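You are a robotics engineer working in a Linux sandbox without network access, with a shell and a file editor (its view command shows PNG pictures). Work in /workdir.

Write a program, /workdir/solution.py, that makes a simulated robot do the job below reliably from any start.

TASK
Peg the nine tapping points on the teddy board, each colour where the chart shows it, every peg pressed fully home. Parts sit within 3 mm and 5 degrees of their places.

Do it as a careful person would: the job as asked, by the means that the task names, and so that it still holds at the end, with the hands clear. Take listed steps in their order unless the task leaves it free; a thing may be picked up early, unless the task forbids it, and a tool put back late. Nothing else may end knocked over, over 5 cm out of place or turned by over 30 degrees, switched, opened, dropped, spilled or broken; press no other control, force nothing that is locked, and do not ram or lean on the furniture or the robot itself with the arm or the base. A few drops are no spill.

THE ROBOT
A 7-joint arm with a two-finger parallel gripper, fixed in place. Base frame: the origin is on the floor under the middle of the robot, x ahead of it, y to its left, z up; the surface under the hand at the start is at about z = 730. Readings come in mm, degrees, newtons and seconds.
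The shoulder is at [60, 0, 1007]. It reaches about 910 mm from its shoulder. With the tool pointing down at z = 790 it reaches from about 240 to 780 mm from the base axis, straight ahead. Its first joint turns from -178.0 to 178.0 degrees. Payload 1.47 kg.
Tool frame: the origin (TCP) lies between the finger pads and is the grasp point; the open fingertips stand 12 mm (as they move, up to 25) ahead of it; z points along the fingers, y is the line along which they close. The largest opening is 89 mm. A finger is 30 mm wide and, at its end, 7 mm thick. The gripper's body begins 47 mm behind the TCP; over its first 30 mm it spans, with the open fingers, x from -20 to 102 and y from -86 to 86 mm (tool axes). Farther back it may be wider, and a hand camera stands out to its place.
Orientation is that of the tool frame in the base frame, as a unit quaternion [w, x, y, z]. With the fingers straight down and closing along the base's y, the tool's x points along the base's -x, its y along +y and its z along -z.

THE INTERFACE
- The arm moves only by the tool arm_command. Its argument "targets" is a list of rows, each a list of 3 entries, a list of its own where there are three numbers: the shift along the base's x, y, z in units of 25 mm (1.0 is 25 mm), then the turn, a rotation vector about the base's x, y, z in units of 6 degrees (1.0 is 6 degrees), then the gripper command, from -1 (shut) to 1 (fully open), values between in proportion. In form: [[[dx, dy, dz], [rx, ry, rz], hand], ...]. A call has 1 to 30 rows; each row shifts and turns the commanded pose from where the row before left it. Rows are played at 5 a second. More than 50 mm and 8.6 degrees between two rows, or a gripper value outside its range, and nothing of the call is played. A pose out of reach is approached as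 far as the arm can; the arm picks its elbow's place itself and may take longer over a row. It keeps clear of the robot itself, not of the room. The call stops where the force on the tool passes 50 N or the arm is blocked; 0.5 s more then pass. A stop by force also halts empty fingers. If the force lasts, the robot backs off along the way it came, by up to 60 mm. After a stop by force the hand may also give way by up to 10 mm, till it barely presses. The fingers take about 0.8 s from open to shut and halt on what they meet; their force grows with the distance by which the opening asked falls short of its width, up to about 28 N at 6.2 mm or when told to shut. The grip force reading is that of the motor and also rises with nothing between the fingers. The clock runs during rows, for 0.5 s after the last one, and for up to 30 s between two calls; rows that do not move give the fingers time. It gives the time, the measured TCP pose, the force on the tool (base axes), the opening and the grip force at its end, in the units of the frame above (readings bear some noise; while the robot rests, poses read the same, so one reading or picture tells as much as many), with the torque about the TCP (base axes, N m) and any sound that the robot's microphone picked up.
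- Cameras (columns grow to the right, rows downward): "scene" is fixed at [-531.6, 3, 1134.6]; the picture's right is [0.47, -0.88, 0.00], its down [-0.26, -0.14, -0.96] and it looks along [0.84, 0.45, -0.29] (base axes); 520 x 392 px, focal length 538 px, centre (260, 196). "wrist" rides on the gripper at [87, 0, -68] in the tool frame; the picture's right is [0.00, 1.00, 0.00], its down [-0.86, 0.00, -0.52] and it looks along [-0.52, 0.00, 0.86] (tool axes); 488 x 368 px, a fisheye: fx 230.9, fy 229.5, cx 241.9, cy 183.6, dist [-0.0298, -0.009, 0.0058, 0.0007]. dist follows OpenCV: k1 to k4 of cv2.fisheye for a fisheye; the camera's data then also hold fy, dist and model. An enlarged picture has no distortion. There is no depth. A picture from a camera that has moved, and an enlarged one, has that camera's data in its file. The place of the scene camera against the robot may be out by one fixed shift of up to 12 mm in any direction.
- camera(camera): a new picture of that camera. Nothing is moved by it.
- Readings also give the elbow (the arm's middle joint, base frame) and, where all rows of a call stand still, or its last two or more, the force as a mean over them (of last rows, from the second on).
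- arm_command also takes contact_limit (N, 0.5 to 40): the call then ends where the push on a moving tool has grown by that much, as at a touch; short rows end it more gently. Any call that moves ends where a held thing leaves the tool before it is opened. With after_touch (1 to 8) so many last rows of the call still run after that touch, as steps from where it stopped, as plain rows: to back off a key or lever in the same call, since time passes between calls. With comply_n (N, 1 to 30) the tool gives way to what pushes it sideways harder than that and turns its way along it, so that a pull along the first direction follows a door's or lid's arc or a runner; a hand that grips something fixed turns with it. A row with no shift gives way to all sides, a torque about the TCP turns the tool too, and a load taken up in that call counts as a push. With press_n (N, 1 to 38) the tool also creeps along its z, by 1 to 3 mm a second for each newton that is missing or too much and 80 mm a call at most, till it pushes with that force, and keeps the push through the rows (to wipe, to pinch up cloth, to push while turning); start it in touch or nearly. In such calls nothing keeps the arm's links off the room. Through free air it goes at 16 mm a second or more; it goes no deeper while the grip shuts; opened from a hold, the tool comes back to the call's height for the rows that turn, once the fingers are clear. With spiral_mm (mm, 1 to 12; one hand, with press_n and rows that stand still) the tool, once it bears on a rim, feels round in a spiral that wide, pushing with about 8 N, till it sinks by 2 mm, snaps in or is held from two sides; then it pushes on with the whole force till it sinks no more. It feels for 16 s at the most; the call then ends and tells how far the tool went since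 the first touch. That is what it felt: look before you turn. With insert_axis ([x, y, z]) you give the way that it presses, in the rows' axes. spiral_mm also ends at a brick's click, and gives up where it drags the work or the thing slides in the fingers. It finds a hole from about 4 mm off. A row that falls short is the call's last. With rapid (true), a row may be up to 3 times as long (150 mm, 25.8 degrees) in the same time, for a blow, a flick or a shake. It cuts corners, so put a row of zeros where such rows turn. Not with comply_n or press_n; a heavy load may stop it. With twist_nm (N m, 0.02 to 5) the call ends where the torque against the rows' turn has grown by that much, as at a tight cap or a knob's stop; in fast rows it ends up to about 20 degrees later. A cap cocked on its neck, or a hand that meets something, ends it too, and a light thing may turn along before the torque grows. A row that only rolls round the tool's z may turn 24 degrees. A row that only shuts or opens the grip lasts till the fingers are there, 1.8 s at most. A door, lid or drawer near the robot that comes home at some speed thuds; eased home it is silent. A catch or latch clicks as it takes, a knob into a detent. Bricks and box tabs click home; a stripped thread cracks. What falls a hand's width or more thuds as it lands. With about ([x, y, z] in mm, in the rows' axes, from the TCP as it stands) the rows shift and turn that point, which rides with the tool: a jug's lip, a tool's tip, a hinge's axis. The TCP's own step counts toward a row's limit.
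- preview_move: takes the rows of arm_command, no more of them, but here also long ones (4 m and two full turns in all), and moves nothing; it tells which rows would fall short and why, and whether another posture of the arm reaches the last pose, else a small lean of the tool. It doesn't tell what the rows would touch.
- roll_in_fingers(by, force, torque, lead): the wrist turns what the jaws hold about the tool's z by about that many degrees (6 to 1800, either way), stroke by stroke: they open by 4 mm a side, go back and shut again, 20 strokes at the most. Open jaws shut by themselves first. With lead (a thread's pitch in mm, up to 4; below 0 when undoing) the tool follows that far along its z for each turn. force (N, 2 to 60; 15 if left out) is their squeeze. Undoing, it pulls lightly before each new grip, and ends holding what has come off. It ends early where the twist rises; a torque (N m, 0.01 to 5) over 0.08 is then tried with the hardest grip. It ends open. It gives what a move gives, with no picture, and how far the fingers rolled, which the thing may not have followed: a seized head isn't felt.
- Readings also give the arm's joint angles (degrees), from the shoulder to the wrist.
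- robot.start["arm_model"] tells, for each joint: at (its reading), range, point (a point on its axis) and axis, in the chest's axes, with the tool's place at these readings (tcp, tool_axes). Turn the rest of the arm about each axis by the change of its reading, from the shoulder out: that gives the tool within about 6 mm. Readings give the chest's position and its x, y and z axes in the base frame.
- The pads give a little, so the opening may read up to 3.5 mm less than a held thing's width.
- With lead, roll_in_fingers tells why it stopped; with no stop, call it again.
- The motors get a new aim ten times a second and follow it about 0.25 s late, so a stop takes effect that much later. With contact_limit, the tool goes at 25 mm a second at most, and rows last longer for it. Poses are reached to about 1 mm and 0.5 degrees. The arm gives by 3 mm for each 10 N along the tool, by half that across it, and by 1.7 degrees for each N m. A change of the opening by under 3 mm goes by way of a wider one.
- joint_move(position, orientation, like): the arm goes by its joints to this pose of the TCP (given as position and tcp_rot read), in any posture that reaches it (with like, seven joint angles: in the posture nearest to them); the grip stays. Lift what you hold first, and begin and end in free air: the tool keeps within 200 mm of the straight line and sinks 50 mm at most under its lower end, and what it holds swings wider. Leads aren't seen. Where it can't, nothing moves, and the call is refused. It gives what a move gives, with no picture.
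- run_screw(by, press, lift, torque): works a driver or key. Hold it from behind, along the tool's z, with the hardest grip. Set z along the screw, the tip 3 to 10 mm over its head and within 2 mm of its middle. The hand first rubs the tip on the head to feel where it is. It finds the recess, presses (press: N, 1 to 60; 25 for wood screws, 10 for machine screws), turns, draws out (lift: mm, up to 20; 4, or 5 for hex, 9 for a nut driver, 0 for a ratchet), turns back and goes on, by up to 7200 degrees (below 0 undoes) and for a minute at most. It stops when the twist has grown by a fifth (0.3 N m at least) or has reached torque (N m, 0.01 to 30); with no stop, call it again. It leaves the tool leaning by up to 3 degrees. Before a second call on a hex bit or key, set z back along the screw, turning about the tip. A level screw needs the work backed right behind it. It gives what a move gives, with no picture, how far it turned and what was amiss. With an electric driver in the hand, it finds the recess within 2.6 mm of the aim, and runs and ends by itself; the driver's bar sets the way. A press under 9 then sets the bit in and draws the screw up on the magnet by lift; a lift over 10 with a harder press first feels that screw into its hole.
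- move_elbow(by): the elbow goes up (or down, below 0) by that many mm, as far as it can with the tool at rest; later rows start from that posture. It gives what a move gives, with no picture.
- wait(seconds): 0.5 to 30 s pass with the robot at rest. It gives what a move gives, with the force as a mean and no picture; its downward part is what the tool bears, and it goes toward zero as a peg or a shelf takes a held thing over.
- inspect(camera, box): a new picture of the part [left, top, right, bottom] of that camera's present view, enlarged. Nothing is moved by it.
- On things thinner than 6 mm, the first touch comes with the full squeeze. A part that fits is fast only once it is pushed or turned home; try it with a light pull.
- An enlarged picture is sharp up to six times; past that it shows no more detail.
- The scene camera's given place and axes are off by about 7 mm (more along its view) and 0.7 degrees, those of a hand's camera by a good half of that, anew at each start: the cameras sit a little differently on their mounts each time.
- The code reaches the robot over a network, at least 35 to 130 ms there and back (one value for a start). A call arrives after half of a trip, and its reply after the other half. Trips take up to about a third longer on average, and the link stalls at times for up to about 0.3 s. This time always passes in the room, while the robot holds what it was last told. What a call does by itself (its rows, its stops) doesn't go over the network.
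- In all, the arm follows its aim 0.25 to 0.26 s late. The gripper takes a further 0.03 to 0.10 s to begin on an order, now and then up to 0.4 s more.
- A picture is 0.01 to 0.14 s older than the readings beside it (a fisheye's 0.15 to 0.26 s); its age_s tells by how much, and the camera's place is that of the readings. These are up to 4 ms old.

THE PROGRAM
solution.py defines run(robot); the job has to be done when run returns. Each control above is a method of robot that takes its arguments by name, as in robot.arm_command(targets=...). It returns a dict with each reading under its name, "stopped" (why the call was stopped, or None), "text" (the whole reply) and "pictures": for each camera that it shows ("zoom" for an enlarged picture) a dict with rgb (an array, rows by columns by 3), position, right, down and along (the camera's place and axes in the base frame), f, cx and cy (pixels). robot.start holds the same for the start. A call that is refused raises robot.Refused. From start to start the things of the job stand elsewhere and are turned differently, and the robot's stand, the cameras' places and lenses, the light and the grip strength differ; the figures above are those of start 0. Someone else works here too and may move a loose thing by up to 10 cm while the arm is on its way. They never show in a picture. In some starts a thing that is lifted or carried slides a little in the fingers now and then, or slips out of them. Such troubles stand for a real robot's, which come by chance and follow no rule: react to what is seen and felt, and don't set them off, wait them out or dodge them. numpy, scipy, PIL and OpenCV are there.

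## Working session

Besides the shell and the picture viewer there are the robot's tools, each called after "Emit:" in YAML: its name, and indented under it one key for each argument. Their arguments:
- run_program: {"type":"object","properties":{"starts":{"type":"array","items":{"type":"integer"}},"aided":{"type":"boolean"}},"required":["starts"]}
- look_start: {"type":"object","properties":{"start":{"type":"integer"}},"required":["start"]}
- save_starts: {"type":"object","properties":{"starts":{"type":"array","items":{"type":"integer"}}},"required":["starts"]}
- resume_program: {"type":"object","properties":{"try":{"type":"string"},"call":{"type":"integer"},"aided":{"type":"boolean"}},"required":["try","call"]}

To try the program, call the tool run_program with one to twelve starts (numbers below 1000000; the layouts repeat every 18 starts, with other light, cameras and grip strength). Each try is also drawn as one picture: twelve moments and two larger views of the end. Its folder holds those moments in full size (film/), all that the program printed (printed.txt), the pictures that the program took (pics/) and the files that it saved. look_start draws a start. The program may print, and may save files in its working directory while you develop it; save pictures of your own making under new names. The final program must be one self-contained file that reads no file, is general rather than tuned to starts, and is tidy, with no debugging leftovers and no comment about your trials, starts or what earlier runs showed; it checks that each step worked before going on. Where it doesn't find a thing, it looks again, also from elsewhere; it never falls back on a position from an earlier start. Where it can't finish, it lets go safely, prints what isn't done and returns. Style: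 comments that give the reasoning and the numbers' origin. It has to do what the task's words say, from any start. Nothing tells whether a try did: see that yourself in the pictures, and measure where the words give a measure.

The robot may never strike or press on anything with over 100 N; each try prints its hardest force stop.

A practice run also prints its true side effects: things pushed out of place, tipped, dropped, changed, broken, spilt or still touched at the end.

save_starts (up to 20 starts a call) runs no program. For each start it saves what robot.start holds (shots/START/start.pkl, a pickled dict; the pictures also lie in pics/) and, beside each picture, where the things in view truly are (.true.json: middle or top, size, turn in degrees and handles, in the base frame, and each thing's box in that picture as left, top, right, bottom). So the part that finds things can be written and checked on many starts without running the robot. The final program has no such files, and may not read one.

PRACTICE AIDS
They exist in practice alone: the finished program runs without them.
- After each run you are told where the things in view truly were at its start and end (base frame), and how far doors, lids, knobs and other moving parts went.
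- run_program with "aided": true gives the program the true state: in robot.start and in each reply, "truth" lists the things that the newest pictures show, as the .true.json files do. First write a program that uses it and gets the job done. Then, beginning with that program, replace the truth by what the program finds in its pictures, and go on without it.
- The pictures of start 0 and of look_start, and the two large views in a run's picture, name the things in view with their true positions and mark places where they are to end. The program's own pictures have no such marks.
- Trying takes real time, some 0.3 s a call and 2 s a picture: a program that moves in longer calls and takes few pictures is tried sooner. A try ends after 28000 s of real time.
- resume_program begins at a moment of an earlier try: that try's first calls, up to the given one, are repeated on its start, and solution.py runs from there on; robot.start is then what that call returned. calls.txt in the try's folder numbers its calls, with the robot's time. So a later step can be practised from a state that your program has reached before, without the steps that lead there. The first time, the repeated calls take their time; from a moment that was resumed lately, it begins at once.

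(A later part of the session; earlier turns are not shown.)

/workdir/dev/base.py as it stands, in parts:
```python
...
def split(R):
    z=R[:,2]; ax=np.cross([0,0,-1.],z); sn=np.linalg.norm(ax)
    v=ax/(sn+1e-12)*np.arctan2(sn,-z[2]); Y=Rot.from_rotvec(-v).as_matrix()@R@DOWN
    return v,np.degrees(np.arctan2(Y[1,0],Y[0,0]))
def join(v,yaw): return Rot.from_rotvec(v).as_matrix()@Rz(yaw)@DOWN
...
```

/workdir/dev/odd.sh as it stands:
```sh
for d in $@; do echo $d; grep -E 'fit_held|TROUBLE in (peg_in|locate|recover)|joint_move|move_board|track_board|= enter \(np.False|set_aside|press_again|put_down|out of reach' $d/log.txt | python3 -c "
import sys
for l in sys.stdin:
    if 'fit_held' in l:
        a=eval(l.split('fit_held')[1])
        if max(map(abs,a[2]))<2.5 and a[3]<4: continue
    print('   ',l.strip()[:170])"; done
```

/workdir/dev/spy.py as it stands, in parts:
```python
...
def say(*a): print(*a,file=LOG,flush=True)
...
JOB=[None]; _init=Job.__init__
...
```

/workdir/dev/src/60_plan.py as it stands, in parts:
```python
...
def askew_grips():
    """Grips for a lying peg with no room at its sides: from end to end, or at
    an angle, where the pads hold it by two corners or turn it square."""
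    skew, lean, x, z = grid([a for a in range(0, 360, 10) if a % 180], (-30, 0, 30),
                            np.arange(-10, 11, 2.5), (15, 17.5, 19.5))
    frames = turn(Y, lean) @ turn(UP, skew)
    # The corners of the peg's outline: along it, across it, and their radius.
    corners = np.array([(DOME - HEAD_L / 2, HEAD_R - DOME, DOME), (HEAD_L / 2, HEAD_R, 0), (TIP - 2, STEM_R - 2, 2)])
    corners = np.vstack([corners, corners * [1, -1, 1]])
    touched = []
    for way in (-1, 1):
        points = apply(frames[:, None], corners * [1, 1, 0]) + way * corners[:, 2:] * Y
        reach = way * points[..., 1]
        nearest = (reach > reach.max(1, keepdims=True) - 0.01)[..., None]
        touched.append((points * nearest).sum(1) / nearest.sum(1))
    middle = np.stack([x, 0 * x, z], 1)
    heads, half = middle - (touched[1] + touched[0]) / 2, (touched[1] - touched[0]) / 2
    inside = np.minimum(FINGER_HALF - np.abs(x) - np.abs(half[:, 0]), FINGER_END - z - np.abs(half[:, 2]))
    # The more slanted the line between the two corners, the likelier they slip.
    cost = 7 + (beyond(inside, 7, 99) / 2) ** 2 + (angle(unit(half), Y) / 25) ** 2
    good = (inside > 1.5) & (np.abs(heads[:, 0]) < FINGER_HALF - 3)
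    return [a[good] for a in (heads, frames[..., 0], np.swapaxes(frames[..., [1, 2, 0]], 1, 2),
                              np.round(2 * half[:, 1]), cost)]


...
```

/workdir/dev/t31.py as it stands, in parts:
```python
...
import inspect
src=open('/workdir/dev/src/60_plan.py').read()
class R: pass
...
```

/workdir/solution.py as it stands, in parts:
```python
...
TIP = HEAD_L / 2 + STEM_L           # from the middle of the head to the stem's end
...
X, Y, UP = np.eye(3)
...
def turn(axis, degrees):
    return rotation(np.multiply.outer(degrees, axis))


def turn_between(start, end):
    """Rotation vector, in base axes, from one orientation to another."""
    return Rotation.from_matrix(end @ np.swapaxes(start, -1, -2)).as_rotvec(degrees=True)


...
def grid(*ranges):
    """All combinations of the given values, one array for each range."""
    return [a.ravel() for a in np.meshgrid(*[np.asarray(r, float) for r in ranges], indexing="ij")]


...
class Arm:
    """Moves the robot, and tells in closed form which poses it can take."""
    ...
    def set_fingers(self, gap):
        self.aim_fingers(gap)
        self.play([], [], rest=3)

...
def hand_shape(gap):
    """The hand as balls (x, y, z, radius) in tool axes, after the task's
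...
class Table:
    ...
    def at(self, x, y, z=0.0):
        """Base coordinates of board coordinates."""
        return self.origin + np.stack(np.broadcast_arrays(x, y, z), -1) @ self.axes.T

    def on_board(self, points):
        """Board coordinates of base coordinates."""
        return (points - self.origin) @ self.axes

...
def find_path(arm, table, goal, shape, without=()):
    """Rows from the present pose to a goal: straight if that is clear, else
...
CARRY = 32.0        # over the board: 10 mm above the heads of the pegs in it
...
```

```bash
cd /workdir; python3 - <<'EOF'
def sub(p,a,b):
    p='dev/src/'+p; s=open(p).read(); assert s.count(a)==1,(p,a,s.count(a)); open(p,'w').write(s.replace(a,b))
sub('60_plan.py','''grid([a for a in range(0, 360, 10) if a % 180], (-30, 0, 30),
                            np.arange(-10, 11, 2.5), (15, 17.5, 19.5))''','''grid([a for a in range(0, 360, 5) if a % 180], range(-30, 31, 15),
                            np.arange(-10, 11, 2.5), (17, 20))''')
EOF
cat > dev/chaos.py <<'EOF'

# ---- development only: lets pegs fall on the way, to exercise the recovery
_follow=Arm.follow; CH=dict(n=0,rnd=None,done={})
def follow(self,places,tools,**options):
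    j=JOB[0]
    if CH['rnd'] is None: CH['rnd']=np.random.default_rng(int(abs(self.robot.start['pictures']['wrist']['rgb'].astype(int).sum())))
    rnd=CH['rnd']
    if j.held is not None and CH['n']<5 and len(places)>3 and self.gap>10 and rnd.random()<.55:
        b=j.table.on_board(places)
        if rnd.random()<.6:
            # stop over a lane and let go there
            side=np.sign(b[0,0]); p=j.table.at(side*rnd.uniform(122,138),rnd.uniform(-70,110),CARRY+TIP+18)
            if abs(j.held.axis[2])>.9:
                t=turn(turn(UP,rnd.uniform(0,360))[:,0],rnd.uniform(10,25))@self.tool
                try: _follow(self,*find_path(self,j.table,(p-t@j.held.head-18*UP,t),hand_shape(20)),rest=2)
                except Trouble: return _follow(self,places,tools,**options)
                self.set_fingers(26); self.set_fingers(0); CH['n']+=1; say('CHAOS lane'); return True
        else:
            k=rnd.integers(1,len(places)); rows=[[[float(v) for v in s/25],[float(v) for v in t/6],-.35 if k<=i<k+3 else -1.] for i,(s,t) in enumerate(zip(np.diff(np.vstack([self.place,places]),axis=0),turn_between(np.concatenate([[self.tool],tools[:-1]]),tools)))]
            rows=rows[:25]+[[[0,0,0],[0,0,0],-.35 if i<k+3-len(rows) else -1.] for i in range(5)]
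            self.reading=self.robot.arm_command(targets=rows); CH['n']+=1; say('CHAOS way',k,len(places)); return True
    return _follow(self,places,tools,**options)
Arm.follow=follow
EOF
cat > dev/build.sh <<'EOF'
#!/bin/bash
cd /workdir
case "$1" in
 final) cat dev/src/*.py > solution.py;;
 chaos) cat dev/src/*.py dev/spy.py dev/chaos.py > solution.py;;
 *) cat dev/src/*.py dev/spy.py > solution.py;;
esac
python3 -m pyflakes solution.py 2>/dev/null; python3 -c "compile(open('solution.py').read(),'s','exec')"; wc -l solution.py
EOF
dev/build.sh chaos
```

```text
1714 solution.py
```

Emit:
run_program:
  starts: [20,26,25,33]
  aided: true

```text
start 20: the program ran to its end; ended at 853 s after 525 calls; force stops 0; side effects: none; picture: runs/014_start20/film.png
truly, at the start (base frame, mm): teddy board middle [400.0, 460.0, 743.0], turned 0.0 degrees; red peg middle [450.0, 279.0, 748.0], turned 16.0 degrees; orange peg middle [344.0, 642.0, 748.0], turned 73.0 degrees; yellow peg middle [541.0, 323.0, 748.0], turned 167.0 degrees; green peg middle [178.0, 534.0, 748.0], turned 9.0 degrees; blue peg middle [261.0, 435.0, 748.0], turned 63.0 degrees; purple peg middle [597.0, 635.0, 748.0], turned 33.0 degrees; pink peg middle [536.0, 430.0, 748.0], turned -74.0 degrees; white peg middle [195.0, 645.0, 748.0], turned -82.0 degrees; black peg middle [189.0, 605.0, 748.0], turned 20.0 degrees; peg strip middle [572.0, 480.0, 740.0], turned 0.0 degrees; peg strip middle [228.0, 480.0, 740.0], turned 0.0 degrees; flashcards middle [715.0, 395.0, 738.0], turned 6.0 degrees
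truly, at the end (base frame, mm): teddy board middle [400.0, 460.0, 743.0], turned 0.0 degrees; red peg middle [528.0, 422.0, 739.0], turned 146.0 degrees; orange peg middle [400.0, 572.0, 761.0], turned 66.0 degrees; yellow peg middle [375.0, 543.0, 761.0], turned -134.0 degrees; green peg middle [457.0, 522.0, 761.0], turned 49.0 degrees; blue peg middle [363.0, 499.0, 761.0], turned 57.0 degrees; purple peg middle [400.0, 485.0, 761.0], turned -6.0 degrees; pink peg middle [540.0, 396.0, 739.0], turned -7.0 degrees; white peg middle [367.0, 420.0, 761.0], turned -78.0 degrees; black peg middle [447.0, 386.0, 761.0], turned 22.0 degrees; peg strip middle [228.0, 480.0, 740.0], turned 0.0 degrees; peg strip middle [572.0, 480.0, 740.0], turned 0.0 degrees; flashcards middle [715.0, 395.0, 738.0], turned 6.0 degrees; pocket pad middle [720.0, 500.0, 739.0], turned 180.0 degrees; points chart middle [412.0, 791.0, 863.0], turned 2.0 degrees
truly, parts that move: mailer left inner wall turns from 90 (shut) to 0 (open) degrees: 0 at the start, 0 to 0 on the way, 0 at the end; mailer left outer wall turns from 90 (shut) to 0 (open) degrees: 0 at the start, 0 to 0 on the way, 0 at the end; mailer left wall top turns from 90 (shut) to 0 (open) degrees: 0 at the start, 0 to 0 on the way, 0 at the end; mailer left front ear turns from 90 (shut) to 0 (open) degrees: -0 at the start, -0 to -0 on the way, -0 at the end
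red: the peg slipped out
green: the peg slipped out
pink: no room to grip the peg
black: the peg slipped out
green: the peg slipped out
red: no room to grip the peg
pink: no room to grip the peg
red: no room to grip the peg
green: the peg slipped out
pink: no room to grip the peg
red: no room to grip the peg
pink: no room to grip the peg
red: no room to grip the peg
pink: no room to grip the peg
red: no room to grip the peg
pink: no room to grip the peg
red: no room to grip the peg
pink: no room to grip the peg
red: no room to grip the peg
pink: no room to grip the peg
not done: red, pink
t=853 calls=525 cpu=128 tries 811611812

start 26: the program ran to its end; ended at 808 s after 476 calls; force stops 0; side effects: none; picture: runs/014_start26/film.png
truly, at the start (base frame, mm): teddy board middle [300.0, 510.0, 743.0], turned 0.0 degrees; red peg middle [544.0, 589.0, 748.0], turned 164.0 degrees; orange peg middle [125.0, 328.0, 748.0], turned 8.0 degrees; yellow peg middle [529.0, 637.0, 748.0], turned -134.0 degrees; green peg middle [216.0, 689.0, 748.0], turned -122.0 degrees; blue peg middle [163.0, 562.0, 748.0], turned -58.0 degrees; purple peg middle [444.0, 644.0, 753.0], turned 166.0 degrees; pink peg middle [542.0, 513.0, 748.0], turned 87.0 degrees; white peg middle [144.0, 669.0, 748.0], turned -92.0 degrees; black peg middle [89.0, 546.0, 748.0], turned 54.0 degrees; peg strip middle [128.0, 530.0, 740.0], turned 0.0 degrees
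truly, at the end (base frame, mm): teddy board middle [300.0, 509.0, 743.0], turned 0.0 degrees; red peg middle [213.0, 460.0, 761.0], turned 150.0 degrees; orange peg middle [301.0, 621.0, 761.0], turned 92.0 degrees; yellow peg middle [275.0, 592.0, 761.0], turned -135.0 degrees; green peg middle [357.0, 571.0, 761.0], turned -133.0 degrees; blue peg middle [263.0, 548.0, 761.0], turned -52.0 degrees; purple peg middle [300.0, 534.0, 761.0], turned -7.0 degrees; pink peg middle [300.0, 498.0, 761.0], turned -123.0 degrees; white peg middle [267.0, 469.0, 761.0], turned -84.0 degrees; black peg middle [347.0, 435.0, 761.0], turned 36.0 degrees; peg strip middle [128.0, 530.0, 740.0], turned 0.0 degrees; points chart middle [298.0, 839.0, 863.0], turned -7.0 degrees; peg strip middle [473.0, 530.0, 740.0], turned 0.0 degrees
truly, parts that move: mailer left inner wall turns from 90 (shut) to 0 (open) degrees: 0 at the start, 0 to 0 on the way, 0 at the end; mailer left wall top turns from 90 (shut) to 0 (open) degrees: 0 at the start, 0 to 0 on the way, 0 at the end; mailer left front ear turns from 90 (shut) to 0 (open) degrees: -0 at the start, -0 to -0 on the way, -0 at the end; mailer left back ear turns from 90 (shut) to 0 (open) degrees: 0 at the start, 0 to 0 on the way, 0 at the end
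orange: the arm fell short of its pose
purple: the peg slipped out
purple: the peg slipped out
purple: the peg slipped out
all nine pegs are home
t=808 calls=476 cpu=57 tries 131116111

start 25: the program ran to its end; ended at 889 s after 549 calls; force stops 0; side effects: none; picture: runs/014_start25/film.png
truly, at the start (base frame, mm): teddy board middle [502.0, 361.0, 743.0], turned -45.0 degrees; red peg middle [501.0, 119.0, 748.0], turned 174.0 degrees; orange peg middle [465.0, 523.0, 748.0], turned 121.0 degrees; yellow peg middle [772.0, 306.0, 748.0], turned -11.0 degrees; green peg middle [261.0, 344.0, 748.0], turned -179.0 degrees; blue peg middle [498.0, 581.0, 748.0], turned -55.0 degrees; purple peg middle [552.0, 132.0, 748.0], turned 54.0 degrees; pink peg middle [717.0, 241.0, 748.0], turned -12.0 degrees; white peg middle [386.0, 565.0, 748.0], turned -84.0 degrees; black peg middle [321.0, 290.0, 748.0], turned 84.0 degrees; peg strip middle [638.0, 253.0, 740.0], turned -45.0 degrees; flashcards middle [679.0, 92.0, 738.0], turned -39.0 degrees
truly, at the end (base frame, mm): teddy board middle [501.0, 361.0, 743.0], turned -45.0 degrees; red peg middle [404.0, 388.0, 761.0], turned 173.0 degrees; orange peg middle [580.0, 440.0, 761.0], turned 113.0 degrees; yellow peg middle [542.0, 438.0, 761.0], turned -32.0 degrees; green peg middle [382.0, 439.0, 739.0], turned 141.0 degrees; blue peg middle [502.0, 415.0, 761.0], turned -56.0 degrees; purple peg middle [518.0, 379.0, 761.0], turned -131.0 degrees; pink peg middle [493.0, 354.0, 761.0], turned -43.0 degrees; white peg middle [412.0, 446.0, 739.0], turned 165.0 degrees; black peg middle [481.0, 276.0, 761.0], turned 87.0 degrees; peg strip middle [638.0, 253.0, 740.0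], turned -45.0 degrees; peg strip middle [395.0, 496.0, 740.0], turned -45.0 degrees; flashcards middle [679.0, 92.0, 738.0], turned -39.0 degrees; pocket pad middle [757.0, 163.0, 739.0], turned 135.0 degrees; balm tin middle [820.0, 219.0, 739.0], turned -45.0 degrees; points chart middle [753.0, 562.0, 863.0], turned -51.0 degrees
truly, parts that move: mailer left inner wall turns from 90 (shut) to 0 (open) degrees: 0 at the start, 0 to 0 on the way, 0 at the end; mailer left wall top turns from 90 (shut) to 0 (open) degrees: 0 at the start, 0 to 0 on the way, 0 at the end; mailer left front ear turns from 90 (shut) to 0 (open) degrees: -0 at the start, -0 to -0 on the way, -0 at the end
red: the peg slipped out
yellow: the peg slipped out
green: the peg slipped out
purple: the fingers shut to 0.1 mm instead of 18
pink: the peg slipped out
white: the peg slipped out
green: no room to grip the peg
white: no room to grip the peg
green: no room to grip the peg
white: no room to grip the peg
green: no room to grip the peg
white: no room to grip the peg
green: no room to grip the peg
white: no room to grip the peg
green: no room to grip the peg
white: no room to grip the peg
green: no room to grip the peg
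white: no room to grip the peg
green: no room to grip the peg
white: no room to grip the peg
not done: green, white
t=888 calls=549 cpu=111 tries 214813381

start 33: the program ran to its end; ended at 765 s after 455 calls; force stops 0; side effects: none; picture: runs/014_start33/film.png
truly, at the start (base frame, mm): teddy board middle [337.0, 489.0, 743.0], turned 0.0 degrees; red peg middle [472.0, 413.0, 748.0], turned 95.0 degrees; orange peg middle [382.0, 666.0, 748.0], turned 94.0 degrees; yellow peg middle [589.0, 477.0, 748.0], turned 109.0 degrees; green peg middle [180.0, 376.0, 748.0], turned 100.0 degrees; blue peg middle [126.0, 636.0, 748.0], turned 152.0 degrees; purple peg middle [584.0, 522.0, 748.0], turned 137.0 degrees; pink peg middle [476.0, 539.0, 748.0], turned 177.0 degrees; white peg middle [227.0, 678.0, 748.0], turned -103.0 degrees; black peg middle [443.0, 680.0, 748.0], turned -27.0 degrees
truly, at the end (base frame, mm): teddy board middle [337.0, 489.0, 743.0], turned 0.0 degrees; red peg middle [457.0, 573.0, 739.0], turned -175.0 degrees; orange peg middle [338.0, 601.0, 761.0], turned 103.0 degrees; yellow peg middle [482.0, 550.0, 739.0], turned -34.0 degrees; green peg middle [394.0, 550.0, 761.0], turned 96.0 degrees; blue peg middle [300.0, 528.0, 761.0], turned 160.0 degrees; purple peg middle [337.0, 514.0, 761.0], turned 152.0 degrees; pink peg middle [465.0, 513.0, 739.0], turned 22.0 degrees; white peg middle [304.0, 449.0, 761.0], turned -111.0 degrees; black peg middle [384.0, 415.0, 761.0], turned -72.0 degrees; peg strip middle [522.0, 530.0, 740.0], turned 0.0 degrees; peg strip middle [178.0, 530.0, 740.0], turned 0.0 degrees; flashcards middle [665.0, 445.0, 738.0], turned 6.0 degrees; pocket pad middle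 [670.0, 550.0, 739.0], turned 180.0 degrees; balm tin middle [675.0, 635.0, 739.0], turned 0.0 degrees
truly, parts that move: mailer left inner wall turns from 90 (shut) to 0 (open) degrees: 0 at the start, 0 to 0 on the way, 0 at the end; mailer left wall top turns from 90 (shut) to 0 (open) degrees: 0 at the start, 0 to 0 on the way, 0 at the end; mailer left front ear turns from 90 (shut) to 0 (open) degrees: -0 at the start, -0 to -0 on the way, -0 at the end
red: the peg slipped out
yellow: the peg slipped out
purple: the peg slipped out
pink: no room to grip the peg
red: no room to grip the peg
yellow: no room to grip the peg
pink: no room to grip the peg
red: no room to grip the peg
yellow: no room to grip the peg
pink: no room to grip the peg
red: no room to grip the peg
yellow: no room to grip the peg
pink: no room to grip the peg
red: no room to grip the peg
yellow: no room to grip the peg
pink: no room to grip the peg
red: no room to grip the peg
yellow: no room to grip the peg
pink: no room to grip the peg
red: no room to grip the peg
yellow: no room to grip the peg
pink: no room to grip the peg
red: no room to grip the peg
yellow: no room to grip the peg
pink: no room to grip the peg
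not done: red, yellow, pink
t=765 calls=455 cpu=127 tries 818112811
```

```bash
cd /workdir; for s in 20 25 26 33; do echo "== $s"; python3 - <<EOF
import re
L=open('runs/014_start$s/log.txt').read().split('\n')
for i,l in enumerate(L):
    if l.startswith('CHAOS'):
        g=[x for x in L[:i] if x.startswith('= grasp')][-1]; loc=[x for x in L[:i] if x.startswith('= locate')][-1]
        print(l,'|',loc[9:45],'|',g[8:55],'->',[x for x in L[i:] if x.startswith('= locate')][0][9:])
    if l.startswith('= grasp') and abs(eval(l[8:])[1][1])>0.01: print('   ',l[:70],L[i-1][-30:])
    if 'fell short' in l and 'peg_in' in l: print('\n'.join(x[:230] for x in L[i-12:i+1]))
EOF
done; bash dev/odd.sh runs/014_start26; for s in 013_start6 013_start12 014_start25; do grep -E "= locate \('(yellow|pink|purple)" runs/$s/log.txt | cut -c1-120; done
```

```text
== 20
CHAOS lane | ('red', [50.2, -181.2, -2.1], 'err [ | ('red', [-0.3, 0.0, 17.8], 0.0, 'lean 0', [39.3 -> ('red', [124.6, -43.8, -17.4], 'err [0.3, 0.5, 0.5] tilt 90.1/90')
CHAOS lane | ('green', [-221.2, 73.5, -1.9], 'err | ('green', [-0.2, -0.0, 17.2], 0.2, 'lean 0', [5 -> ('green', [-140.1, -43.1, -5.5], 'err [0.0, 1.0, -0.1] tilt 38.1/37')
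CHAOS way 7 8 | ('black', [-210.9, 144.6, -1.4], 'er | ('black', [-0.4, -0.0, 17.6], 0.3, 'lean 0', [5 -> ('black', [16.4, -49.4, 25.9], 'err [-0.5, -1.0, 0.9] tilt 9.8/0')
CHAOS lane | ('green', [-140.4, -42.9, -5.2], 'er | ('green', [12.6, -0.0, 18.2], 0.4, 'lean 37', [ -> ('green', [-136.7, 20.2, -18.2], 'err [0.1, 0.7, -0.4] tilt 89.8/90')
CHAOS way 1 22 | ('green', [-137.5, 20.3, -18.8], 'er | ('green', [-8.9, -0.0, 22.0], 74.9, 'lean 15',  -> ('green', [-137.9, 24.8, -17.9], 'err [-0.1, 0.3, 0.0] tilt 89.9/90')
== 25
CHAOS way 2 7 | ('red', [169.7, -171.6, -2.7], 'err  | ('red', [-0.1, 0.0, 18.7], 8.1, 'lean 8', [-20. -> ('red', [90.8, -132.0, 24.4], 'err [-0.9, -0.4, 0.0] tilt 0.1/0')
CHAOS way 2 6 | ('yellow', [229.3, 152.8, -3.1], 'er | ('yellow', [5.9, 0.0, 19.9], 30.3, 'lean 30', [ -> ('yellow', [128.6, 87.1, -19.2], 'err [-0.7, 0.2, -0.5] tilt 89.9/90')
CHAOS lane | ('green', [-158.9, -182.1, -2.8], 'e | ('green', [-0.5, -0.0, 18.9], 7.7, 'lean 8', [5 -> ('green', [-138.2, -1.5, -2.5], 'err [-0.7, -0.2, 0.1] tilt 0.1/0')
CHAOS way 5 6 | ('pink', [236.8, 67.1, -2.2], 'err [ | ('pink', [-0.1, 0.0, 19.1], 7.7, 'lean 7', [15. -> ('pink', [16.8, -12.4, 9.0], 'err [-1.0, -0.6, 0.4] tilt 88.1/90')
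CHAOS lane | ('white', [-226.1, 62.2, -3.4], 'err | ('white', [0.6, 0.0, 17.9], 0.7, 'lean 1', [44. -> ('white', [-127.6, 4.7, -13.9], 'err [0.5, 0.9, 4.7] tilt 89.9/90')
    = grasp ('yellow', [-0.7, -5.5, 19.7], -89.7, 'lean 0', [14.9, 60.5, 2 -0.16, -0.05, 0.27] gap 35.9  
== 26
CHAOS lane | ('orange', [-174.6, -181.7, -2.1], ' | ('orange', [0.2, 0.0, 18.7], 7.8, 'lean 8', [69 -> ('orange', [-133.8, 158.6, -17.8], 'err [-0.7, -0.2, 0.3] tilt 90.1/90')
lift  cpu 29
   #85 t149 6 [0.0, 0.0, 14.0] {'contact_limit': 10} -> [122.6, 330.1, 788.6] F [-0.2, -0.2, -0.3] gap 17.9  
   #86 t151 4 [0.0, 0.0, 44.1]  -> [122.4, 329.8, 831.8] F [-0.7, 0.4, -0.4] gap 17.9  
insert orange cpu 29
hover orange cpu 29
   #87 t153 8 [33.2, 258.5, -1.4]  -> [157.0, 587.1, 835.6] F [0.21, 0.83, 0.08] gap 17.9  
   #88 t155 3 [0.0, 0.0, 0.0]  -> [156.9, 586.9, 835.6] F [-0.07, -0.18, 0.32] gap 25.6  
   #89 t156 3 [0.0, 0.0, 0.0]  -> [156.9, 586.9, 835.6] F [0.12, 0.0, 0.1] gap 0.0  
CHAOS lane
   #90 t158 6 [140.2, 36.6, -2.9]  -> [294.5, 622.7, 828.4] F [0.24, 0.14, 0.18] gap 0.0  
TROUBLE in hover the arm fell short of its pose
TROUBLE in insert the arm fell short of its pose
TROUBLE in peg_in the arm fell short of its pose
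CHAOS way 5 8 | ('purple', [143.7, 134.0, 3.6], 'err | ('purple', [0.5, 0.0, 20.8], 14.0, 'lean 17', [ -> ('purple', [1.1, -35.0, 24.5], 'err [-0.6, 0.3, -0.4] tilt 0.1/0')
CHAOS lane | ('purple', [1.2, -35.3, 25.0], 'err  | ('purple', [0.1, 0.0, 18.0], -0.0, 'lean 1', [3 -> ('purple', [21.7, -49.2, 8.8], 'err [-0.6, 0.4, -0.0] tilt 90.0/90')
CHAOS way 6 12 | ('purple', [21.6, -48.4, 8.9], 'err  | ('purple', [-9.2, -0.0, 20.7], 45.0, 'lean 45', -> ('purple', [-21.3, -17.3, 8.8], 'err [-0.7, 0.4, -0.0] tilt 90.2/90')
    = grasp ('purple', [-3.6, -7.5, 19.4], 20.8, 'lean 0', [16.6, 44.2, 55 0.08, -0.17, -0.03] gap 35.8  
== 33
CHAOS lane | ('red', [134.4, -75.4, -2.0], 'err [ | ('red', [-0.2, -0.0, 17.4], 0.2, 'lean 1', [18. -> ('red', [120.3, 77.6, -18.3], 'err [0.8, -1.2, -0.3] tilt 90.0/90')
CHAOS lane | ('yellow', [251.2, -10.4, -1.5], 'er | ('yellow', [0.1, 0.0, 19.0], 7.3, 'lean 7', [48 -> ('yellow', [140.5, 56.0, -17.9], 'err [1.1, -1.3, -0.2] tilt 87.7/90')
CHAOS way 1 6 | ('purple', [245.6, 35.0, -1.2], 'err | ('purple', [-0.1, 0.0, 20.7], 15.3, 'lean 15',  -> ('purple', [198.9, 35.4, 18.5], 'err [0.2, -0.7, 0.5] tilt 0.1/0')
runs/014_start26
    TROUBLE in peg_in the arm fell short of its pose
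    TROUBLE in peg_in the peg slipped out
    #283 t476 6 [135.7, 95.7, -0.8]  -> [401.5, 548.3, 829.9] F [0.2, -1.0, 0.3] gap 17.4  out of reach, approached as far as the arm can: row 4 (row 4: the arm is stretched;
    TROUBLE in peg_in the peg slipped out
    #338 joint_move [64.5, 7.8, -3.0, 109.1, 0.3, 63.2, -28.5]
    put_down orange cpu 47
    TROUBLE in peg_in the peg slipped out
    put_down purple cpu 55
    ~ fit_held ([-8.8, 0.0, 21.6], 30.4, [-4.4, -0.5, 5.5], 3.4)
    press_again purple cpu 56
= locate ('yellow', [230.7, -75.0, -2.4], 'err [-0.7, -0.2, -0.3] tilt 0.3/0')
= locate ('purple', [235.1, 119.5, -2.3], 'err [-1.4, 0.3, -0.2] tilt 0.2/0')
= locate ('yellow', [230.5, -74.8, -2.7], 'err [-1.0, 0.0, -0.6] tilt 0.1/0')
= locate ('pink', [141.1, -2.0, -1.8], 'err [-0.4, -0.2, 0.3] tilt 0.4/0')
= locate ('yellow', [205.1, -139.6, -19.1], 'err [-0.9, 0.7, -1.1] tilt 90.0/90')
= locate ('purple', [236.0, 119.3, -2.7], 'err [-0.4, 0.1, -0.6] tilt 0.3/0')
= locate ('yellow', [53.5, -4.9, 8.7], 'err [-0.9, -0.2, -0.2] tilt 90.1/90')
= locate ('yellow', [-25.3, 83.4, 17.3], 'err [-0.7, 0.2, 0.4] tilt 0.3/1')
= locate ('yellow', [245.8, 27.5, -3.7], 'err [-1.1, -0.2, -1.8] tilt 0.4/0')
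= locate ('yellow', [244.9, 28.0, -0.8], 'err [-2.0, 0.3, 1.1] tilt 0.1/0')
= locate ('purple', [229.6, 107.2, -1.6], 'err [-1.1, -0.4, 0.3] tilt 0.1/0')
= locate ('pink', [121.0, 86.1, -18.0], 'err [-0.7, -0.3, -0.1] tilt 90.0/90')
= locate ('pink', [53.0, -2.8, 9.1], 'err [-0.9, -0.3, -0.0] tilt 90.0/90')
= locate ('pink', [-0.3, -10.9, 16.5], 'err [-1.3, -0.2, 0.4] tilt 0.2/2')
= locate ('yellow', [229.3, 152.5, -2.5], 'err [-0.8, -0.1, 0.2] tilt 0.1/0')
= locate ('purple', [196.6, -126.8, -3.2], 'err [-1.4, -0.5, -0.5] tilt 0.2/0')
= locate ('yellow', [229.3, 152.8, -3.1], 'err [-0.6, 0.1, -0.5] tilt 0.1/0')
= locate ('yellow', [128.6, 87.1, -19.2], 'err [-0.7, 0.2, -0.5] tilt 89.9/90')
= locate ('purple', [196.6, -126.8, -2.5], 'err [-1.4, -0.5, 0.1] tilt 0.1/0')
= locate ('pink', [236.8, 67.1, -2.2], 'err [-0.9, -0.7, 0.4] tilt 0.1/0')
= locate ('pink', [16.8, -12.4, 9.0], 'err [-1.0, -0.6, 0.4] tilt 88.1/90')
= locate ('purple', [138.9, -141.8, -18.5], 'err [-0.8, -0.8, 0.1] tilt 90.0/90')
= locate ('purple', [1.1, 25.9, 16.7], 'err [-0.9, -0.3, 1.3] tilt 0.9/3')
= locate ('pink', [16.1, -12.1, 9.1], 'err [-1.3, 0.1, 0.6] tilt 88.8/90')
= locate ('pink', [-1.4, -9.3, 19.4], 'err [-0.8, 5.8, 3.9] tilt 27.8/2')
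= locate ('yellow', [128.7, 86.9, -17.9], 'err [-0.7, -0.0, 0.7] tilt 90.0/90')
= locate ('yellow', [18.8, 71.3, 8.1], 'err [-1.2, -0.8, -0.2] tilt 90.0/90')
= locate ('yellow', [-26.5, 82.4, 17.9], 'err [-1.3, -0.9, 1.5] tilt 0.0/1')
```

```bash
cd /workdir && cat dev/build.sh && wc -l dev/src/* && cat dev/src/00_head.py dev/src/10_arm.py
```

```text
#!/bin/bash
cd /workdir
case "$1" in
 final) cat dev/src/*.py > solution.py;;
 chaos) cat dev/src/*.py dev/spy.py dev/chaos.py > solution.py;;
 *) cat dev/src/*.py dev/spy.py > solution.py;;
esac
python3 -m pyflakes solution.py 2>/dev/null; python3 -c "compile(open('solution.py').read(),'s','exec')"; wc -l solution.py
  118 dev/src/00_head.py
  166 dev/src/10_arm.py
  204 dev/src/20_space.py
   90 dev/src/30_camera.py
  123 dev/src/40_board.py
  105 dev/src/45_chart.py
  198 dev/src/50_pegs.py
  171 dev/src/60_plan.py
  451 dev/src/70_job.py
 1626 total
"""Peg the nine tapping points of the teddy board as the chart shows them.

The hand camera is calibrated on the board's white rings, the chart is read,
and each peg is found, measured, gripped by its head and pressed in till it
snaps.  Grips and paths are picked by a search against a model of the hand
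and of what stands on the table.  Units: mm, degrees, newtons; base frame.
"""
from collections import namedtuple

import cv2
import numpy as np
from scipy.optimize import least_squares, linear_sum_assignment, minimize
from scipy.spatial.transform import Rotation

# ----------------------------------------------------------------- the things
# Sizes as measured in rectified pictures.  Board axes: origin in the middle of
# its top, y toward the bear's head, z up.
TABLE_Z = 730.0                     # from the task; refined by the calibration
BOARD = np.array([220.0, 300.0, 27.0])
STRIP = np.array([44.0, 230.0, 20.0])
POINTS = {
    "top of the head": (0, 112), "eyebrow": (-25, 83), "side of the eye": (57, 62),
    "under the eye": (-37, 39), "under the nose": (0, 25), "chin": (0, -11),
    "collarbone": (-33, -40), "side of the paw": (-87, -50), "under the arm": (47, -74)}
HEAD_R, HEAD_L, STEM_R, STEM_L = 9.0, 22.0, 5.0, 14.0
DOME = 5.0                          # radius of the rounded edge at the head's top
TIP = HEAD_L / 2 + STEM_L           # from the middle of the head to the stem's end
CHART = np.array([420.0, 100.0, 297.0])     # an A3 sheet, and room for the prop behind it
CHART_LEAN = 30.0

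X, Y, UP = np.eye(3)
FINGERS_DOWN = np.diag([-1.0, 1.0, -1.0])

# A peg is the middle of its head and the unit axis from there to its stem.
Peg = namedtuple("Peg", "head axis")
Box = namedtuple("Box", "middle axes half corner", defaults=[0.0])    # corner: radius in plan


class Trouble(Exception):
    """A step did not work; the caller looks again and tries anew."""


# ------------------------------------------------------------------- geometry
def norm(v):
    return np.sqrt(dot(v, v))


def unit(v):
    v = np.asarray(v, float)
    return v / np.maximum(norm(v), 1e-9)[..., None]


def dot(a, b):
    return np.einsum("...i,...i", a, b)


def angle(a, b):
    """Angle between unit vectors."""
    return np.degrees(np.arccos(np.clip(dot(a, b), -1, 1)))


def rotation(vector):
    """Rotation matrices from rotation vectors in degrees."""
    return Rotation.from_rotvec(np.array(vector, float), degrees=True).as_matrix()


def turn(axis, degrees):
    return rotation(np.multiply.outer(degrees, axis))


def turn_between(start, end):
    """Rotation vector, in base axes, from one orientation to another."""
    return Rotation.from_matrix(end @ np.swapaxes(start, -1, -2)).as_rotvec(degrees=True)


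def apply(matrices, vectors):
    return (matrices @ np.asarray(vectors, float)[..., None])[..., 0]


def across(axis):
    """Two unit vectors square to an axis and to each other, the first level."""
    first = unit(np.cross(UP, axis) + 1e-7 * np.cross(X, axis))
    return first, np.cross(axis, first)


def grid(*ranges):
    """All combinations of the given values, one array for each range."""
    return [a.ravel() for a in np.meshgrid(*[np.asarray(r, float) for r in ranges], indexing="ij")]


def orientation(lean, spin):
    """Tool orientation: fingers down, spun about the vertical, then leant."""
    return rotation(lean) @ turn(UP, spin) @ FINGERS_DOWN


def lean_and_spin(tool):
    lean = unit(np.cross(-UP, tool[:, 2])) * angle(-UP, tool[:, 2])
    level = rotation(-lean) @ tool @ FINGERS_DOWN
    return lean, np.degrees(np.arctan2(level[1, 0], level[0, 0]))


def climb(score, start, spread, rounds=9, count=160):
    """Random search that narrows down on the best of its tries.  score(x, part)
    rates rows of parameters; `part` falls from 1 to 0 as the search narrows."""
    random = np.random.default_rng(0)
    best = np.array(start, float)
    for part in np.linspace(1, 0, rounds):
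        tries = best + random.normal(size=(count, len(best))) * spread * 0.07 ** (1 - part)
        tries[0] = best
        best = tries[np.argsort(-score(tries, part))[:6]].mean(0)
    return score(best[None], 0)[0], best


def beyond(value, low, high):
    """How far a value lies outside a range."""
    return np.maximum(0, np.maximum(low - value, value - high))


# -------------------------------------------------------------------- the arm
FULL_GAP = 89.0
ROW_MM, ROW_DEG = 45.0, 8.2         # a little under the limits of a row


class Arm:
    """Moves the robot, and tells in closed form which poses it can take."""

    def __init__(self, robot):
        self.robot, self.reading = robot, robot.start
        self.grip = 2 * self.gap / FULL_GAP - 1
        self.snapped = False
        self.missed = []            # poses that the robot failed to get to
        model = robot.start["arm_model"]
        point, axis = np.array(model["point"]), unit(model["axis"])
        self.shoulder = (np.array(robot.start["chest position"])
                         + point[1] @ np.array(robot.start["chest axes"]))
        upper, fore = point[3] - point[1], point[4] - point[3]
        hand = np.array(model["tcp"]) - point[4]
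        self.upper, self.fore = norm(upper), norm(fore)
        # Both long links stand at an angle to their roll axes.
        self.upper_kink, self.fore_kink = angle(unit(upper), axis[2]), angle(unit(fore), axis[4])
        self.hand_along, self.hand_aside = hand @ axis[6], norm(np.cross(hand, axis[6]))

    @property
    def place(self):
        return np.array(self.reading["position"], float)

    @property
    def tool(self):
        w, x, y, z = self.reading["tcp_rot"]
        return Rotation.from_quat([x, y, z, w]).as_matrix()

    @property
    def gap(self):
        return self.reading["finger_gap"]

    @property
    def force(self):
        return np.array(self.reading.get("mean force", self.reading["contact_force"]), float)

    def joints(self, places, tools):
        """Joint angles with the elbow straight up (third joint at zero).

        The wrist lies beside the tool's axis, on the side that the forearm
        comes from, so wrist and forearm are found in turns.  A pose out of
        reach comes out with the elbow fully stretched.
        """
        z = tools[:, :, 2]
        behind = places - self.hand_along * z - self.shoulder
        forearm = unit(behind * [1, 1, 0])
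        for _ in range(8):
            aside = unit(forearm - dot(forearm, z)[:, None] * z)
            wrist = behind - self.hand_aside * aside
            span, out = norm(wrist), unit(wrist * [1, 1, 0])
            bend = np.arccos(np.clip((span ** 2 - self.upper ** 2 - self.fore ** 2)
                                     / (2 * self.upper * self.fore), -1, 1))
            rise = np.arctan2(self.fore * np.sin(bend), self.upper + self.fore * np.cos(bend))
            q2 = angle(unit(wrist), UP) - np.degrees(rise) - self.upper_kink
            q4 = np.degrees(bend) + self.upper_kink + self.fore_kink
            pitch = np.radians(q2 + q4)[:, None]
            forearm = out * np.sin(pitch) + UP * np.cos(pitch)

        def about(axis, a, b):
            return np.degrees(np.arctan2(dot(np.cross(a, b), axis), dot(a, b)))

        return np.stack([about(UP, X, out), q2, 0 * q2, q4,
                         about(forearm, np.cross(UP, out), np.cross(forearm, z)),
                         angle(forearm, z), about(z, aside, tools[:, :, 0])], 1)

    def strain(self, places, tools):
        """Cost of the postures: 0 at ease, infinite near a joint's end, a
        stretched elbow (23 degrees) or a straight wrist."""
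        q1, q2, _, q4, q5, q6, q7 = self.joints(places, tools).T
        cost = ((beyond(q4, 62, 155) / 14) ** 2 + (beyond(q6, 35, 130) / 16) ** 2
                + (beyond(q5, -50, 50) / 45) ** 2 + (beyond(q7, -100, 100) / 45) ** 2)
        unfit = (beyond(q1, -165, 165) + beyond(q2, -100, 105) + beyond(q4, 38, 174)
                 + beyond(q5, -115, 115) + beyond(q6, 14, 160) + beyond(q7, -158, 158))
        for place, tool in self.missed:         # so that the next try is a different one
            alike = np.abs(np.sum(tools * tool, 1))[:, 1:].min(1) > np.cos(np.radians(28))
            cost += 6 * (alike & (norm(places - place) < 50))
        return np.where(unfit > 0, np.inf, cost)

    def sweep(self, start, end):
        """Poses a row apart from one pose to another.  The spin goes the way
        round that never points the camera at the shoulder, for there the last
        joint has its end."""
        leans, spins = [], []
        for place, tool in (start, end):
            lean, spin = lean_and_spin(tool)
            away = place - self.shoulder
            heading = np.degrees(np.arctan2(away[1], away[0]))
            leans.append(lean)
            spins.append(heading - (heading - spin) % 360)
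        turning = abs(spins[1] - spins[0]) + norm(leans[1] - leans[0])
        rows = int(max(norm(end[0] - start[0]) / ROW_MM, turning / ROW_DEG)) + 1
        part = np.arange(1, rows + 1) / rows
        return (start[0] + np.outer(part, end[0] - start[0]),
                orientation(leans[0] + np.outer(part, leans[1] - leans[0]),
                            spins[0] + part * (spins[1] - spins[0])))

    def play(self, shifts, turns, rest=1, **options):
        """Plays rows, then some of rest; tells whether all of them ran."""
        rows = [[[float(v) for v in s / 25], [float(v) for v in t / 6], self.grip]
                for s, t in zip(shifts, turns)] + [[[0, 0, 0], [0, 0, 0], self.grip]] * rest
        for first in range(0, len(rows), 30):
            self.reading = self.robot.arm_command(targets=rows[first:first + 30], **options)
            self.snapped |= "snap" in self.reading["text"]
            if self.reading["stopped"]:
                return False
        return True

    def follow(self, places, tools, **options):
        return self.play(np.diff(np.vstack([self.place, places]), axis=0),
                         turn_between(np.concatenate([[self.tool], tools[:-1]]), tools), **options)

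    def shift(self, by, turning=np.zeros(3), step=20.0, **options):
        rows = int(max(norm(by) / step, norm(turning) / ROW_DEG)) + 1
        return self.play([by / rows] * rows, [turning / rows] * rows, **options)

    def move(self, place, tool, **options):
        return self.shift(place - self.place, turn_between(self.tool, tool), **options)

    def settle(self, place, tool):
        """Friction leaves a pose up to 1 mm off; small steps take most of it out."""
        for _ in range(3):
            if norm(place - self.place) < 0.8 and norm(turn_between(self.tool, tool)) < 0.8:
                break
            self.shift(0.6 * (place - self.place), 0.6 * turn_between(self.tool, tool))

    def press(self, force, **options):
        """Creeps straight down till the tool pushes with that force."""
        self.play([], [], rest=6, press_n=force, insert_axis=[0, 0, -1], **options)

    def ease(self):
        """Gives way to a push from the side.  Holding a peg, the arm yields
        about 0.3 mm for each newton."""
        for _ in range(2):
            side = self.force * [1, 1, 0]
            if norm(side) > 1.6:
                self.shift(0.3 * side, rest=3)

    def aim_fingers(self, gap):
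        """Sets the opening for the rows that follow."""
        self.grip = float(np.clip(2 * gap / FULL_GAP - 1, -1, 1))

    def set_fingers(self, gap):
        self.aim_fingers(gap)
        self.play([], [], rest=3)

    def twist(self):
        """How far the joints are from the posture that the plans assume.  With
        the upper arm upright, its first and third joint drift against each other."""
        return np.abs(self.joints(self.place[None], self.tool[None])[0] - self.reading["joint angles"]).max()

    def untwist(self):
        """In free air: goes back to that posture."""
        wanted = self.joints(self.place[None], self.tool[None])[0]
        x, y, z, w = (float(v) for v in Rotation.from_matrix(self.tool).as_quat())
        try:
            self.reading = self.robot.joint_move(
                position=self.place.tolist(), orientation=[w, x, y, z], like=wanted.tolist())
        except self.robot.Refused:
            pass                    # the present posture still works, if less well
```

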